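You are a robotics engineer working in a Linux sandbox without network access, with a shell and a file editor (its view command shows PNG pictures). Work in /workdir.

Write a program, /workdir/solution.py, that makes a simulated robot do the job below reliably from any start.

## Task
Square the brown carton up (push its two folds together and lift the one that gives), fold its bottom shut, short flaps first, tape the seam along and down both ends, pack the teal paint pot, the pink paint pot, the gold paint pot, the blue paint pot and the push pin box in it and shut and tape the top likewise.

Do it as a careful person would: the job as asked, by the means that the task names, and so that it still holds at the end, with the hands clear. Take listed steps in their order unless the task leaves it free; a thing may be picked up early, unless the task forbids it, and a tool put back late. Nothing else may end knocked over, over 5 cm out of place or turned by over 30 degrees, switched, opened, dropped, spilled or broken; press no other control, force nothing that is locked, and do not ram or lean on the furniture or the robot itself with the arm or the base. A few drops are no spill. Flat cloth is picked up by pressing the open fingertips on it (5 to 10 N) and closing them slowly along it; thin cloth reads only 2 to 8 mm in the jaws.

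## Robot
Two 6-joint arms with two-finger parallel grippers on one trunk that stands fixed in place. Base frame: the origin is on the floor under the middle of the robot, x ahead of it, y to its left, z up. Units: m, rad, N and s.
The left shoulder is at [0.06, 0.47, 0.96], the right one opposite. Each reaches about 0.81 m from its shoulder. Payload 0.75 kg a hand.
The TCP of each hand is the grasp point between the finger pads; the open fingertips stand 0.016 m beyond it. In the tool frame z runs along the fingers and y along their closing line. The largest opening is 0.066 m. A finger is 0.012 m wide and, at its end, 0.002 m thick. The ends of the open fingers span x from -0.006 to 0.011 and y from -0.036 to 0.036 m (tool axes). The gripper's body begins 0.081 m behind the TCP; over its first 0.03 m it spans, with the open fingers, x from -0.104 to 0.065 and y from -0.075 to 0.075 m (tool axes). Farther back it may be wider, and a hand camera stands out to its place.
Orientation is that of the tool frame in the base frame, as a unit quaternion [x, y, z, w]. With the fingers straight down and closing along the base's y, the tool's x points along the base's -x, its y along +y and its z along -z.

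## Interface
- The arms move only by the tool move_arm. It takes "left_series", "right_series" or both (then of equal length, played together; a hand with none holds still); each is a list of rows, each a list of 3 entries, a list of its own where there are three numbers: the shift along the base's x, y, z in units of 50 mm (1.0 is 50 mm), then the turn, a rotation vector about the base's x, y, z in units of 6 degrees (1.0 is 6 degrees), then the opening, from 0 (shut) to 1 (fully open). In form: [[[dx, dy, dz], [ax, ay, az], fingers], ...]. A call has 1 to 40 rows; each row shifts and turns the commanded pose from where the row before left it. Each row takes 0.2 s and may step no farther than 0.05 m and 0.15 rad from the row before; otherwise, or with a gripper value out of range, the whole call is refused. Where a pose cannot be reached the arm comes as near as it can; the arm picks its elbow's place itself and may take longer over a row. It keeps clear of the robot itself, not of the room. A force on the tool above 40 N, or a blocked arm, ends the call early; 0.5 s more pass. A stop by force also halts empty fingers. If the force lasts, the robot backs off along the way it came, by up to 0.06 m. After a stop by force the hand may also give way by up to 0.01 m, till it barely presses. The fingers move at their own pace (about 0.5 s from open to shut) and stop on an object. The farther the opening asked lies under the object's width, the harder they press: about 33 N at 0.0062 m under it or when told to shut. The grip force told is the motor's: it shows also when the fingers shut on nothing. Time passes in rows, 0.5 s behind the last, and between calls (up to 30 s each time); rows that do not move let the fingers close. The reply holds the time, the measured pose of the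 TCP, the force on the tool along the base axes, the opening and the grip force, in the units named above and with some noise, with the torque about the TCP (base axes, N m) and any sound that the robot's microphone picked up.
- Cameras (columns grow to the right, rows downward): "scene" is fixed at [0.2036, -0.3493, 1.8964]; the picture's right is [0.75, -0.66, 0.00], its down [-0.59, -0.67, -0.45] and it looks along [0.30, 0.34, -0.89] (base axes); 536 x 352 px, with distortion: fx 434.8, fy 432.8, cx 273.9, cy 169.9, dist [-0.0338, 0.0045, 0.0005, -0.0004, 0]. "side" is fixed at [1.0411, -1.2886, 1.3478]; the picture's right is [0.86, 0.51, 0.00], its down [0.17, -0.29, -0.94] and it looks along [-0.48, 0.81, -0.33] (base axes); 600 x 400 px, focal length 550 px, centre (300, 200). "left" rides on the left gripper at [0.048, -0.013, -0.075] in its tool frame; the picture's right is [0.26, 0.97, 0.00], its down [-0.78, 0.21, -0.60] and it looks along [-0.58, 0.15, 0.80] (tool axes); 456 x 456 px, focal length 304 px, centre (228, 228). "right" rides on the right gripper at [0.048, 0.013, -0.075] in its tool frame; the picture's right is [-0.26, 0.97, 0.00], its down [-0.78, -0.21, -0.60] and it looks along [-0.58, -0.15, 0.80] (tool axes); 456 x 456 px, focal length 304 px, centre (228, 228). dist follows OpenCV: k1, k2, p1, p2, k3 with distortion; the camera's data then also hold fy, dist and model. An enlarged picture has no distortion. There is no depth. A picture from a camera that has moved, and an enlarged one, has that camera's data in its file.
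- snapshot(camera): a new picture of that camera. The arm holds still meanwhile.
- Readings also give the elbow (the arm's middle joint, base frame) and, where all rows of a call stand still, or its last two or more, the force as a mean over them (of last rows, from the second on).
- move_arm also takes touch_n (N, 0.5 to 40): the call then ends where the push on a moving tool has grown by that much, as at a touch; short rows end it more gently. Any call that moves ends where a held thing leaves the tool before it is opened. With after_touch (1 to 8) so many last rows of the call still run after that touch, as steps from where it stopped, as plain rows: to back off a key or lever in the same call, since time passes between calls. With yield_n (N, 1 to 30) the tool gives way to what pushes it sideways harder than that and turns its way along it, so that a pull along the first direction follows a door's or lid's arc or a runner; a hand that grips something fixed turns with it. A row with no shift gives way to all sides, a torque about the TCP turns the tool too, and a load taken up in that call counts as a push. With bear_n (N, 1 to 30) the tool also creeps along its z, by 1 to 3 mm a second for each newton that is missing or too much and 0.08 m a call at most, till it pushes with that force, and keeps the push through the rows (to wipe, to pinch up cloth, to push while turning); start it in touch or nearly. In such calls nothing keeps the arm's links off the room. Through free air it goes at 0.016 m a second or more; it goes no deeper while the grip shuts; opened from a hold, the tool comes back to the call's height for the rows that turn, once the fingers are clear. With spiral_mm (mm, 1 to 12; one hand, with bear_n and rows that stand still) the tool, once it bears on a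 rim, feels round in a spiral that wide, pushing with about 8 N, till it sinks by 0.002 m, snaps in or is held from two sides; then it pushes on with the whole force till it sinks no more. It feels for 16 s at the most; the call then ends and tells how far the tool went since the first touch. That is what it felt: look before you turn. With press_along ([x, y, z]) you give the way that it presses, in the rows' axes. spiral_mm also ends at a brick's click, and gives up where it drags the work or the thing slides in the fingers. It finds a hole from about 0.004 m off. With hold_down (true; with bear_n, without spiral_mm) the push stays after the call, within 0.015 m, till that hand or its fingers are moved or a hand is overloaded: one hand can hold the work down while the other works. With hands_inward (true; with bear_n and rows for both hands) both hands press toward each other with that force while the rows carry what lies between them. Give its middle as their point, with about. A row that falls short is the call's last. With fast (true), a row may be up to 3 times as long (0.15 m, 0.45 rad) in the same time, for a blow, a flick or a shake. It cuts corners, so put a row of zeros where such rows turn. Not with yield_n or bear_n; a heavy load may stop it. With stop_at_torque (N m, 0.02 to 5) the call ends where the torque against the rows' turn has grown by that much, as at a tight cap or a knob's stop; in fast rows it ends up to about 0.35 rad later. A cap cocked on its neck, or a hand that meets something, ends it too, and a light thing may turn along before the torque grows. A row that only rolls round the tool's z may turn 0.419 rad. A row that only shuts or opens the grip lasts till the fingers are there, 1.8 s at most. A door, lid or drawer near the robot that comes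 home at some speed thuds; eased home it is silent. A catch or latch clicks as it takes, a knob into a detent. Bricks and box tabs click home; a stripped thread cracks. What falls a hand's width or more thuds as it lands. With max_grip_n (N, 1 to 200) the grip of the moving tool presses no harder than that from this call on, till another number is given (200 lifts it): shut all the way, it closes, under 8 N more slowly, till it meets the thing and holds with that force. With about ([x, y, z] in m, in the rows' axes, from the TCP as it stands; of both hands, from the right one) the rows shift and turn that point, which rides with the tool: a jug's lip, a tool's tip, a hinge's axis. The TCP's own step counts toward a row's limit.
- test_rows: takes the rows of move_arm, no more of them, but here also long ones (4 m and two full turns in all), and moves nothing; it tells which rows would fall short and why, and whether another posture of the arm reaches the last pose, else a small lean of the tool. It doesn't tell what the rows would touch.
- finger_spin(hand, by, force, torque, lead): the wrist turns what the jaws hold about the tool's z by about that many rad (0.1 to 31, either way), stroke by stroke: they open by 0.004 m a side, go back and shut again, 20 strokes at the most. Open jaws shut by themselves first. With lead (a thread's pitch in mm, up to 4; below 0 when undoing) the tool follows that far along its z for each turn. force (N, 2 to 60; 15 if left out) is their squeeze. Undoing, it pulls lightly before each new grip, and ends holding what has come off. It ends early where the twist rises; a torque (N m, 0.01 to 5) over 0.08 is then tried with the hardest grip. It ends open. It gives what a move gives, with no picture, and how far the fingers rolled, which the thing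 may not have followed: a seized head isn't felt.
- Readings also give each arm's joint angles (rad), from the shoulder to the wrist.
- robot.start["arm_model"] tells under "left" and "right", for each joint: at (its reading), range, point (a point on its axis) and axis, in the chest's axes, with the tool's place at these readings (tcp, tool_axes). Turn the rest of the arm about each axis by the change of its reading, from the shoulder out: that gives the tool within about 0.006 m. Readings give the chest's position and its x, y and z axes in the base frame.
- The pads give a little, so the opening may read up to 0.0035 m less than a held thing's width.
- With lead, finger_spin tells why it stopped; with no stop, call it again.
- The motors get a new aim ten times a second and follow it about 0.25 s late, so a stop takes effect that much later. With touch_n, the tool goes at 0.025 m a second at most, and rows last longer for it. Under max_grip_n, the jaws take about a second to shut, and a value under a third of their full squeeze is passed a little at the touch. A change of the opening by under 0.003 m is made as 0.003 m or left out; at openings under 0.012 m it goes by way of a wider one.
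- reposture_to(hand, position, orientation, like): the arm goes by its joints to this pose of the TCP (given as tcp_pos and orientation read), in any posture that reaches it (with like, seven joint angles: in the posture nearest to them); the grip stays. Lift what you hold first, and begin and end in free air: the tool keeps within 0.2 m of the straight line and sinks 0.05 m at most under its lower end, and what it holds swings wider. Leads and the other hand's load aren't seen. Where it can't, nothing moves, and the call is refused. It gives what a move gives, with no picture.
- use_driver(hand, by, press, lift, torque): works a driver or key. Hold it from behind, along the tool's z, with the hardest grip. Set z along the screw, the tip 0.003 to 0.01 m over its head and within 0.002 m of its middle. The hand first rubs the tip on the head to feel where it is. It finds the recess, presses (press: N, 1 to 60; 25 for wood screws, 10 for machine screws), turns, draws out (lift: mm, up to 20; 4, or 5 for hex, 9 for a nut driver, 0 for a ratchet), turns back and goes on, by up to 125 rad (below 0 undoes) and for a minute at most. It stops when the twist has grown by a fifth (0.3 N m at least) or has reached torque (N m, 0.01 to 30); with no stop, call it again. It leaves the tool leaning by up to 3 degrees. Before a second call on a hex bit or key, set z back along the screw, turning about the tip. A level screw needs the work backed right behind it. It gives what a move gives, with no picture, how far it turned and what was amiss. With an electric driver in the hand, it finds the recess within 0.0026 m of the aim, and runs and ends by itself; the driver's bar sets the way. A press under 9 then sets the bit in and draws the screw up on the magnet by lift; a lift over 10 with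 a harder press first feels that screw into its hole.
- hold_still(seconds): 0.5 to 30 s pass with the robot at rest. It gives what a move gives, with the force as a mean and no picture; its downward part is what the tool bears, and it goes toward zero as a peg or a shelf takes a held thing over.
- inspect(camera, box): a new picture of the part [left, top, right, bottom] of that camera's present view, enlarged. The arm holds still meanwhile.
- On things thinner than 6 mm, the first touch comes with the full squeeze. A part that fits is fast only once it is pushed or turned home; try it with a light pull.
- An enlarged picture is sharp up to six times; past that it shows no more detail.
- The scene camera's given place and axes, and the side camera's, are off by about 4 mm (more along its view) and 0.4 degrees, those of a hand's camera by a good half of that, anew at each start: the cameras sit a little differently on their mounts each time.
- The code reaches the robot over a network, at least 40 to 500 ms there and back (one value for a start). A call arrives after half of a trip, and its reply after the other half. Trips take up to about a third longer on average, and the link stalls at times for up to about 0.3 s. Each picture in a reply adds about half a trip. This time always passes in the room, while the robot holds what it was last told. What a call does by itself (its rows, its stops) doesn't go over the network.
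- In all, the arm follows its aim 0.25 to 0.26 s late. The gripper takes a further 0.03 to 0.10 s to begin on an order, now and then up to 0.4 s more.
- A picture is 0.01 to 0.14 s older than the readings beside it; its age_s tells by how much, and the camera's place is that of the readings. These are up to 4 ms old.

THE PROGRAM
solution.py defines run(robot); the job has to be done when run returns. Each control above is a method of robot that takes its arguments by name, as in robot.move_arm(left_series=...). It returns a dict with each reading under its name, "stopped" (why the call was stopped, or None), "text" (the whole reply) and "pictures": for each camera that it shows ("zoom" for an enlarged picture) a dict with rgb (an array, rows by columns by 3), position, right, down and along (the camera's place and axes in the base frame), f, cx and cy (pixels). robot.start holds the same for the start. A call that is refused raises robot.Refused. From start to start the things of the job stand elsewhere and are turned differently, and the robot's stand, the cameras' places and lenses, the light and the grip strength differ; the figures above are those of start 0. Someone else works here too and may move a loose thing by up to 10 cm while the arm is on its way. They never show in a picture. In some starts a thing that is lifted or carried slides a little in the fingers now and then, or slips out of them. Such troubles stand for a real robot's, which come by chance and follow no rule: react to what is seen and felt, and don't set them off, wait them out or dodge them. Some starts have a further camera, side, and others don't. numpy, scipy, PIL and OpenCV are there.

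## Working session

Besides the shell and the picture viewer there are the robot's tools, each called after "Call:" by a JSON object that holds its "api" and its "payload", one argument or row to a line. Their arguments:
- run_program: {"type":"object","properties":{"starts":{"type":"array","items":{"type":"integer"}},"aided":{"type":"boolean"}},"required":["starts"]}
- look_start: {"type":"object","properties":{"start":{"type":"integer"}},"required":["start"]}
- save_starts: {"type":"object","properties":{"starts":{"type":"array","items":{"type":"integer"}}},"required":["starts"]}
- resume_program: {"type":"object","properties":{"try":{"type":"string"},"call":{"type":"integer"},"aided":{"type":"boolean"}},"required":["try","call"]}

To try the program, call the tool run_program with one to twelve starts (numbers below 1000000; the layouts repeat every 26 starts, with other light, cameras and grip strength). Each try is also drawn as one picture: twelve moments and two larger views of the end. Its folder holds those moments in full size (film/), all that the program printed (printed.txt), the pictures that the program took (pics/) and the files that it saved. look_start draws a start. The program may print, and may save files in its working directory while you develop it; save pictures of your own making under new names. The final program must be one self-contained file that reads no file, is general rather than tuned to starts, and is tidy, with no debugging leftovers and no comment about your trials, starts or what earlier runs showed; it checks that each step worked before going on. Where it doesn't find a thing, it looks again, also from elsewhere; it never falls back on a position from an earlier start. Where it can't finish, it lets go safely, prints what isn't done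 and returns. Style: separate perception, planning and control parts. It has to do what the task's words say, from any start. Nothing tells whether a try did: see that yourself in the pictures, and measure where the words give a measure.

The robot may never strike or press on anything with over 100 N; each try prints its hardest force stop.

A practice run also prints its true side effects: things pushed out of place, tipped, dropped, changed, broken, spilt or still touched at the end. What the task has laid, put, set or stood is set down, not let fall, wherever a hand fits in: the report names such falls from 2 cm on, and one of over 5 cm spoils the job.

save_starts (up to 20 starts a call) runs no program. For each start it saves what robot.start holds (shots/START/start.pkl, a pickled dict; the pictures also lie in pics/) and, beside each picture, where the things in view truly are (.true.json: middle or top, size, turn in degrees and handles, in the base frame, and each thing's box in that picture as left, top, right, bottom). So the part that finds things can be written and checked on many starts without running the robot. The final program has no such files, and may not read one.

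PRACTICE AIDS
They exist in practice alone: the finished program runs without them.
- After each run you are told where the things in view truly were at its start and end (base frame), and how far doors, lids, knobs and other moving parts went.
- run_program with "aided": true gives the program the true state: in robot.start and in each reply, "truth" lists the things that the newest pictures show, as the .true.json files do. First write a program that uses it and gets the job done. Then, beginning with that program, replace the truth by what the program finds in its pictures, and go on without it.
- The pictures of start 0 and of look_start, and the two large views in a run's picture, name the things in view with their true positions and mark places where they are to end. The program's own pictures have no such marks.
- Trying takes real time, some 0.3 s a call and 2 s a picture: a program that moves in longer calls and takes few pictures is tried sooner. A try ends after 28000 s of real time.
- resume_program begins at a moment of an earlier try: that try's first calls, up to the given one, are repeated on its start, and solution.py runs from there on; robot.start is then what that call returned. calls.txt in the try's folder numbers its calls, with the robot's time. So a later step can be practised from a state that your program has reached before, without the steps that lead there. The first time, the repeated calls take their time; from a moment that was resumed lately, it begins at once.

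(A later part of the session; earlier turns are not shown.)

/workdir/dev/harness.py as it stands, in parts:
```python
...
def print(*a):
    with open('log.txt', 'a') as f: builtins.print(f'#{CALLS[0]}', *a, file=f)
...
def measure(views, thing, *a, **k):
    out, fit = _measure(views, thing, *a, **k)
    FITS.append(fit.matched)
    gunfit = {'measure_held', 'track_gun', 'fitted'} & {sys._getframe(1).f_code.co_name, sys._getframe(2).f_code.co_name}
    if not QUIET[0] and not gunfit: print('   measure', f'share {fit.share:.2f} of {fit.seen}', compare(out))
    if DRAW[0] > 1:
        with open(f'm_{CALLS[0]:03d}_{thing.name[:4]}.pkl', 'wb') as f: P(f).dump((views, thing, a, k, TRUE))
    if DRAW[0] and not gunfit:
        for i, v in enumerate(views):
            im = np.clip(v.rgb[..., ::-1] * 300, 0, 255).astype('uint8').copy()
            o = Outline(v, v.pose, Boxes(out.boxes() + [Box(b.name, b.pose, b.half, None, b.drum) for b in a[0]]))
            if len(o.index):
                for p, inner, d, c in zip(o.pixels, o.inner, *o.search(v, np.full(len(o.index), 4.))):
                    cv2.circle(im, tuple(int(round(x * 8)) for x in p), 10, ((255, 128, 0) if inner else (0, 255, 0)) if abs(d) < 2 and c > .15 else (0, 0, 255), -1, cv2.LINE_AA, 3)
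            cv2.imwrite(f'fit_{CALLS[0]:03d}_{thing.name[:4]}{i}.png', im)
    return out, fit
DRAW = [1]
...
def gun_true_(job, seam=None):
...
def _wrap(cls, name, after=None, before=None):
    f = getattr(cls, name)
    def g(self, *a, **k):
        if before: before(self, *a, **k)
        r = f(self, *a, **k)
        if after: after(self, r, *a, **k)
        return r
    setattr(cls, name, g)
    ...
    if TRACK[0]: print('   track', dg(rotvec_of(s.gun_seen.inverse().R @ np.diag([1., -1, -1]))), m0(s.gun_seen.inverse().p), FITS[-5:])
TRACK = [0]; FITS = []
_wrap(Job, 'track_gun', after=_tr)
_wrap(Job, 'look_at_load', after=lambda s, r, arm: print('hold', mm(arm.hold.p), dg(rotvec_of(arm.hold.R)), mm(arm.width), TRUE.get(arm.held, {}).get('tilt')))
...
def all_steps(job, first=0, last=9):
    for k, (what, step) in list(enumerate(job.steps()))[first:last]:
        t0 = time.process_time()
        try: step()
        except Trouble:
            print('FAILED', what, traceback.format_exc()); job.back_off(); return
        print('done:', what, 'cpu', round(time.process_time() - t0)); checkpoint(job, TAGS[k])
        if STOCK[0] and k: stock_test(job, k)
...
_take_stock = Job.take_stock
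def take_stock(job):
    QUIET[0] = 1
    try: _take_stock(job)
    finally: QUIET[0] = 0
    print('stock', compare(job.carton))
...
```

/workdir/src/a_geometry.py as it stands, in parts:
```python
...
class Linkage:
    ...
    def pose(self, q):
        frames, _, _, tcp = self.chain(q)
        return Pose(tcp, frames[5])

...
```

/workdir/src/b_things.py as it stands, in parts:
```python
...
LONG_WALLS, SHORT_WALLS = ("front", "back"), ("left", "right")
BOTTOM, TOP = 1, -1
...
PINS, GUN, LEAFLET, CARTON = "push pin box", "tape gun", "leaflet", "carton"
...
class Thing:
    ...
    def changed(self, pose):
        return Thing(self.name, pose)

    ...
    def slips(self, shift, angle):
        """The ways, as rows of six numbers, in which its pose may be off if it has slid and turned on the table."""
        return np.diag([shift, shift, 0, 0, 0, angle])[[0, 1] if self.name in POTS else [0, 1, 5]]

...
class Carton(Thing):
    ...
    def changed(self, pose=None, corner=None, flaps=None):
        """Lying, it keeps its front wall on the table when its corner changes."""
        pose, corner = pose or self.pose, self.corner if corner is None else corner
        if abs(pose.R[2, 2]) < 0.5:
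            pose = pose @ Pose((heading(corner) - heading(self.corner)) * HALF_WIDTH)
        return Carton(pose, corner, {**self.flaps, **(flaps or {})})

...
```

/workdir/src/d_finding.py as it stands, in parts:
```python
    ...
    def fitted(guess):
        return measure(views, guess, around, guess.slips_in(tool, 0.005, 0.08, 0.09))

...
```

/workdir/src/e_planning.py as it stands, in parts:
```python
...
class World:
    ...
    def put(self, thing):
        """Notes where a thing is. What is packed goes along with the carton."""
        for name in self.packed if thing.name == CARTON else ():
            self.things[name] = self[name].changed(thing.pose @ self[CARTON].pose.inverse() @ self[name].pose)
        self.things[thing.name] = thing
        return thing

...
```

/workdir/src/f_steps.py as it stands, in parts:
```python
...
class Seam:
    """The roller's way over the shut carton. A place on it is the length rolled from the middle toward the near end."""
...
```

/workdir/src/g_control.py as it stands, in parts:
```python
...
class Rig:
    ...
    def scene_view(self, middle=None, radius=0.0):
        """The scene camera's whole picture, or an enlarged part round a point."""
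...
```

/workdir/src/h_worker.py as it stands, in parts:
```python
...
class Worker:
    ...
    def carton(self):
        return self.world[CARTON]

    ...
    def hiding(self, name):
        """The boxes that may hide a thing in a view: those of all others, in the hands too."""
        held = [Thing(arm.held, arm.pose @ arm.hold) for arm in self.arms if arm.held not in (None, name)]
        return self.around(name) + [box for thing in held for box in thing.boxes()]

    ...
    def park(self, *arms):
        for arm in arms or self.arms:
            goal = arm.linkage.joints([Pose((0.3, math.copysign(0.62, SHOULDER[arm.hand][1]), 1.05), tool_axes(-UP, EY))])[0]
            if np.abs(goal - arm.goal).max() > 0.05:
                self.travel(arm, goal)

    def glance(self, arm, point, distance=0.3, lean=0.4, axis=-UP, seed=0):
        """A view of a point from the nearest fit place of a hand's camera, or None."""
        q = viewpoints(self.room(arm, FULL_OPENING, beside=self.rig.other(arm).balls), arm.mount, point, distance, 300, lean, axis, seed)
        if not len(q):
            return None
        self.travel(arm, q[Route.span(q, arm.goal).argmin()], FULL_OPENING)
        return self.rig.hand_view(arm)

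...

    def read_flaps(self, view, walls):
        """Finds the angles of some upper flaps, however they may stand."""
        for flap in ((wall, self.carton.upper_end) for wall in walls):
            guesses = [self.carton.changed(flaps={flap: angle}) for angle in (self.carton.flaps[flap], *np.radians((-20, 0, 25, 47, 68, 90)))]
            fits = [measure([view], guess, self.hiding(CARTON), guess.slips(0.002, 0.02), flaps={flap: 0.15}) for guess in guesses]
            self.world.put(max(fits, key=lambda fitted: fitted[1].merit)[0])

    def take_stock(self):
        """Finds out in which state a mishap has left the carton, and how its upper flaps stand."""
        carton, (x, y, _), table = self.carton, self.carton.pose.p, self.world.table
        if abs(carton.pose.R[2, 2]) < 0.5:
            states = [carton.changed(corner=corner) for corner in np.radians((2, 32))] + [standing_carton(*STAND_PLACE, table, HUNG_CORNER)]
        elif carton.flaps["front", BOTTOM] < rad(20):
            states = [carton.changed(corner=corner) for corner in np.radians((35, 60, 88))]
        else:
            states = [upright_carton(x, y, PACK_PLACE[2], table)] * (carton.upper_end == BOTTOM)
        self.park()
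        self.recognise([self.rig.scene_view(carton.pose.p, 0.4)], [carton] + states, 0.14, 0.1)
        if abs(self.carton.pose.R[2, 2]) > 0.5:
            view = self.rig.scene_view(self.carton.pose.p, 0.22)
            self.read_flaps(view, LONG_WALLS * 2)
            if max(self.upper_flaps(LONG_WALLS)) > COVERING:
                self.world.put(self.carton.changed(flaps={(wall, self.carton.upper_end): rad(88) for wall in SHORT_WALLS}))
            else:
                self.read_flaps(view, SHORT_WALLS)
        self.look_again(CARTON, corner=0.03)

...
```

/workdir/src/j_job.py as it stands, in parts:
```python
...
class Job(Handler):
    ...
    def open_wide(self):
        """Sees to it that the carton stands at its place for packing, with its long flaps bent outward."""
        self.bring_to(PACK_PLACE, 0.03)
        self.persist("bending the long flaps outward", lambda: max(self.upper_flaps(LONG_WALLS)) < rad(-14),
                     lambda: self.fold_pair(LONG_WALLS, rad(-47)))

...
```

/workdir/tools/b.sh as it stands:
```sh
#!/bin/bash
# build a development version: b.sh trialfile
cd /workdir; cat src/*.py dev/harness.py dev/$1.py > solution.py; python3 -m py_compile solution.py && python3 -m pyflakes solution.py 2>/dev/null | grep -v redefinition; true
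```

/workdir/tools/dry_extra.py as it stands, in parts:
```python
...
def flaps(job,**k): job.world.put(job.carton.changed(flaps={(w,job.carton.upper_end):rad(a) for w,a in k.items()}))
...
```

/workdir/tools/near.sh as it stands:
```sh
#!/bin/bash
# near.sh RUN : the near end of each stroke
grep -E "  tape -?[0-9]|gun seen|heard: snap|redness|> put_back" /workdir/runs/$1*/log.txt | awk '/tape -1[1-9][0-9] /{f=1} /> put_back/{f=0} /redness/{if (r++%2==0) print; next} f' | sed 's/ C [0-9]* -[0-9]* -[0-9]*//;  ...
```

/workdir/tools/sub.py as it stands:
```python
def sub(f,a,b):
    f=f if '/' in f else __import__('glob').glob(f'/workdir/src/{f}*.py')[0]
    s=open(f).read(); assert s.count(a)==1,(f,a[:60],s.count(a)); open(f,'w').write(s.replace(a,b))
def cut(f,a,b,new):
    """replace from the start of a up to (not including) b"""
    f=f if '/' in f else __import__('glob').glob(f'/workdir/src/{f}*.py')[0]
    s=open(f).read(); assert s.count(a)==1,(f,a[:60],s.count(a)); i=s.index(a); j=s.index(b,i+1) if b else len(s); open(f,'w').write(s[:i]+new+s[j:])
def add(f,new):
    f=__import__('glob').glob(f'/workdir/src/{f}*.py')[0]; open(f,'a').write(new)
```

```bash
cd /workdir; PYTHONPATH=tools python3 - <<'E'
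from sub import *
cut('h','    def read_flaps(self, view, walls):','    def take_stock','''    def read_flaps(self, views, walls):
        """Finds the angles of some upper flaps, however they may stand. Where in doubt, a flap is as it was."""
        for flap in ((wall, self.carton.upper_end) for wall in walls):
            guesses = [self.carton.changed(flaps={flap: angle}) for angle in (self.carton.flaps[flap], *np.radians((-20, 0, 25, 47, 68, 90)))]
            fits = [measure(views, guess, self.hiding(CARTON), guess.slips(0.002, 0.02), flaps={flap: 0.15}) for guess in guesses]
            self.world.put(max(fits, key=lambda fitted: fitted[1].merit + 12 * (fitted is fits[0]))[0])

''')
sub('h','''            view = self.rig.scene_view(self.carton.pose.p, 0.22)
            self.read_flaps(view, LONG_WALLS * 2)
''','''            views = [self.rig.scene_view(self.carton.pose.p, 0.22), self.glance(self.left, self.carton.pose.p, 0.37, 0.2)]
            views = [view for view in views if view]
            self.park()
            self.read_flaps(views, LONG_WALLS * 2)
''')
sub('h','self.read_flaps(view, SHORT_WALLS)','self.read_flaps(views, SHORT_WALLS)')
sub('dev/harness.py',"gunfit = {'measure_held', 'track_gun', 'fitted'}","gunfit = {'measure_held', 'track_gun', 'fitted', 'measure_pried'}")
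sub('dev/harness.py',"TRACK = [0]; FITS = []","""TRACK = [0]; FITS = []
_wrap(Job, 'watch_gun', after=lambda s, r, place, *a: place >= Seam.FLAT and print('gun seen', None, gun_true_(s), 'fit', max(FITS[-len(a[0]) if a else -1:])))""")
E
grep -n "def viewpoints" -A22 src/e_planning.py; cat > dev/t.py <<'E'
RESUME=[('149_start79','over'),('149_start84','bottom'),('149_start92','bottom'),('149_start87','top'),('149_start81','top')]
def trial(job):
    DRAW[0]=0; QUIET[0]=0
    if job.carton.upper_end==TOP and not job.world.packed:
        job.take_stock(); job.open_wide(); job.take_stock(); all_steps(job,5,6); job.take_stock(); return
    k=3 if job.carton.upper_end==BOTTOM else 7
    job.take_stock()
    all_steps(job,k,k+1)
E
tools/b.sh t; for r in 149_start79 149_start84 149_start92 149_start87 149_start81; do ls runs/$r | grep cp_ | tr '\n' ' '; echo; done
```

```text
200:def viewpoints(room, mount, point, distance, count, lean=0.55, axis=-UP, seed=0):
201-    """Joint readings, drawn at random, at which a hand's camera has a point well in view."""
202-    random = np.random.default_rng(seed)
203-    poses = []
204-    for _ in range(count):
205-        aside = random.normal(size=3)
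206-        along = unit(axis + (aside - axis * (aside @ axis)) * lean)
207-        camera = Pose(point - along * distance * random.uniform(0.88, 1.12), tool_axes(along, random.normal(size=3)) @ turn((-0.33, 0, 0)))
208-        poses.append(camera @ mount.inverse())
209-    q = room.linkage.joints(poses)
210-    q = q[joint_margin(q) > 0.08]
211-    return q[room.clearance(q) > 0.04] if len(q) else q
212-
213-
214-def spread_out(q, count, start):
215-    """So many of the joint readings, as unlike each other as can be, in a short order from the start."""
216-    chosen = [q[np.abs(q[:, 3]).argmax()]]
217-    while len(chosen) < count:
218-        chosen.append(q[np.min([np.linalg.norm((q - c) * (2, 1, 1, 1, 1, 0.4), axis=1) for c in chosen], 0).argmax()])
219-    return min(itertools.permutations(chosen), key=lambda order: np.abs(np.diff([start, *order], axis=0)).max(1).sum())
cp_bottom_277.pkl cp_btaped_606.pkl cp_over_635.pkl cp_square_127.pkl cp_surveyed_34.pkl 
cp_bottom_299.pkl cp_square_143.pkl cp_surveyed_33.pkl 
cp_bottom_287.pkl cp_square_138.pkl cp_surveyed_33.pkl 
cp_bottom_326.pkl cp_btaped_484.pkl cp_done_1238.pkl cp_over_513.pkl cp_packed_774.pkl cp_square_173.pkl cp_surveyed_34.pkl cp_tidy_1238.pkl cp_top_913.pkl 
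cp_bottom_306.pkl cp_btaped_470.pkl cp_done_1173.pkl cp_over_499.pkl cp_packed_717.pkl cp_square_155.pkl cp_surveyed_35.pkl cp_tidy_1173.pkl cp_top_848.pkl 
```

Call:
{"api": "resume_program", "payload": {
  "try": "149_start84",
  "call": 299,
  "aided": true
}}

```text
start 84: the program ran to its end; ended at 785 s after 171 calls; force stops 0; side effects: none; picture: runs/151_start84/film.png
truly, at the start (base frame, m): brown carton middle [0.481, -0.009, 0.742], turned -92.0 degrees; teal paint pot middle [0.594, 0.271, 0.76], turned -104.0 degrees; brown carton inside top [0.439, -0.007, 0.818], turned -92.0 degrees; pink paint pot middle [0.601, 0.401, 0.76], turned -66.0 degrees; gold paint pot middle [0.676, -0.211, 0.76], turned -90.0 degrees; blue paint pot middle [0.732, -0.319, 0.76], turned -137.0 degrees; push pin box middle [0.409, 0.262, 0.757], turned -84.0 degrees; brown carton left bottom flap middle [0.4, 0.025, 0.748], turned to 0.0 degrees (shut 90.0, open 0.0); brown carton front bottom flap middle [0.395, -0.005, 0.742], turned to 0.0 degrees (shut 90.0, open 0.0); brown carton left wall middle [0.482, 0.021, 0.748], turned to 2.0 degrees (shut 90.0, open 0.0); red tape gun middle [0.499, -0.398, 0.769], turned 0.0 degrees; brown carton left top flap middle [0.565, 0.018, 0.748], turned to 0.0 degrees (shut 90.0, open 0.0); brown carton front top flap middle [0.567, -0.012, 0.742], turned to 0.0 degrees (shut 90.0, open 0.0); brown carton back bottom flap middle [0.389, -0.155, 0.751], turned to 0.0 degrees (shut 90.0, open 0.0)
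truly, at the end (base frame, m): brown carton middle [0.402, -0.127, 0.864], turned -25.0 degrees; teal paint pot middle [0.483, 0.403, 0.76], turned -69.0 degrees; brown carton inside top [0.435, -0.057, 0.906], turned -25.0 degrees; pink paint pot middle [0.601, 0.401, 0.76], turned -66.0 degrees; gold paint pot middle [0.676, -0.211, 0.76], turned -90.0 degrees; blue paint pot middle [0.732, -0.319, 0.76], turned -137.0 degrees; push pin box middle [0.336, 0.356, 0.757], turned -85.0 degrees; red tape gun middle [0.497, -0.404, 0.769], turned 4.0 degrees
truly, parts that move: brown carton left bottom flap turns from 90 (shut) to 0 (open) degrees: 0 at the start, 0 to 90 on the way, 90 at the end; brown carton front bottom flap turns from 90 (shut) to 0 (open) degrees: 0 at the start, 0 to 90.3 on the way, 90.2 at the end; brown carton left wall turns from 90 (shut) to 0 (open) degrees: 2 at the start, 2 to 89.8 on the way, 89.7 at the end; brown carton left top flap turns from 90 (shut) to 0 (open) degrees: 0 at the start, -1.1 to 0 on the way, -1 at the end; brown carton front top flap turns from 90 (shut) to 0 (open) degrees: 0 at the start, 0 to 2.1 on the way, 1.4 at the end; brown carton back bottom flap turns from 90 (shut) to 0 (open) degrees: 0 at the start, 0 to 90.3 on the way, 90.3 at the end; brown carton right bottom flap turns from 90 (shut) to 0 (open) degrees: 87 at the start, 87 to 90 on the way, 90 at the end; brown carton back wall turns from 90 (shut) to 0 (open) degrees: 90.3 at the start, 90.2 to 90.3 on the way, 90.3 at the end
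```

```bash
cd /workdir; grep -E "stock|done:|trouble|tape_holds|Error" runs/151_start84/log.txt | cut -c1-200; tools/near.sh 151_start84 40; tools/b.sh all
```

```text
#299 > take_stock  | TRUE bB=48 fB=53 fT=2 lB=87 lW=90 rB=87 rW=90
#307 stock EST corner 89.7 bB=46 fB=53 lB=88 rB=88 front 399.0 -120.4 863.0 yaw -25.2 | TRUE  front ([0.402, -0.123, 0.864], -25.0, 90)
#465 tape_holds left True
#469 tape_holds right True
#470 done: taping the bottom cpu 8
#426 tape -111 0 21 19 | T -109 12 18 psi -68 sw 1.1/-0.3
#427 rot 5.4 -29.2 1.5 E rot 6.6 -29.5 3.7 fit 96
#428 tape -123 1 18 19 | T -122 8 16 psi -69 sw 0.0/-0.0
#429 rot 5.4 -29.7 1.7 E rot 6.8 -29.0 3.7 fit 102
#430 tape -135 1 -10 19 | T -132 8 -12 psi -68 sw -0.7/-0.6
#431 rot 5.0 -29.0 1.3 E rot 6.6 -28.9 3.7 fit 98
#432 tape -120 -1 -13 19 | T -121 4 -18 psi -68 sw -1.5/-1.1
#433 rot 5.1 -28.5 2.4 E rot 4.9 -27.9 4.8 fit 102
#434 tape -115 -4 -31 19 | T -125 -25 -40 psi -65 sw -11.8/-2.7
#435 rot -5.3 -18.4 5.7 E rot -5.2 -18.3 8.4 fit 87
#436 tape -135 0 -13 19 | T -139 5 -14 psi -66 sw -10.7/-10.3
#437 tape -119 -2 -19 19 | T -123 2 -19 psi -66 sw -11.0/-11.0
#438 rot -5.3 -19.0 5.2 E rot -5.0 -18.5 7.8 fit 90
#439 tape -121 -1 -33 19 | T -124 4 -35 psi -66 sw -11.0/-10.5
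#440 rot -6.2 -18.5 5.5 E rot -5.1 -18.4 8.2 fit 84
#441 tape -120 -0 -47 19 | T -123 4 -48 psi -66 sw -11.0/-10.7
#442 rot -5.0 -18.7 5.0 E rot -5.1 -18.4 8.2 fit 87
#443 tape -141 0 -45 19 | T -139 6 -46 psi -65 sw -10.6/-10.2
#444 heard: snap 
#463 redness 1.9 1.9 1.9 1.9 1.9 1.9 1.9 2.0 2.0 2.0 2.2 2.2 2.1 2.1 2.1 2.1
#467 redness 1.9 1.9 1.9 1.9 1.9 1.9 1.9 1.9 1.9 1.9 3.4 2.7 2.3 2.2 2.1 2.0
```

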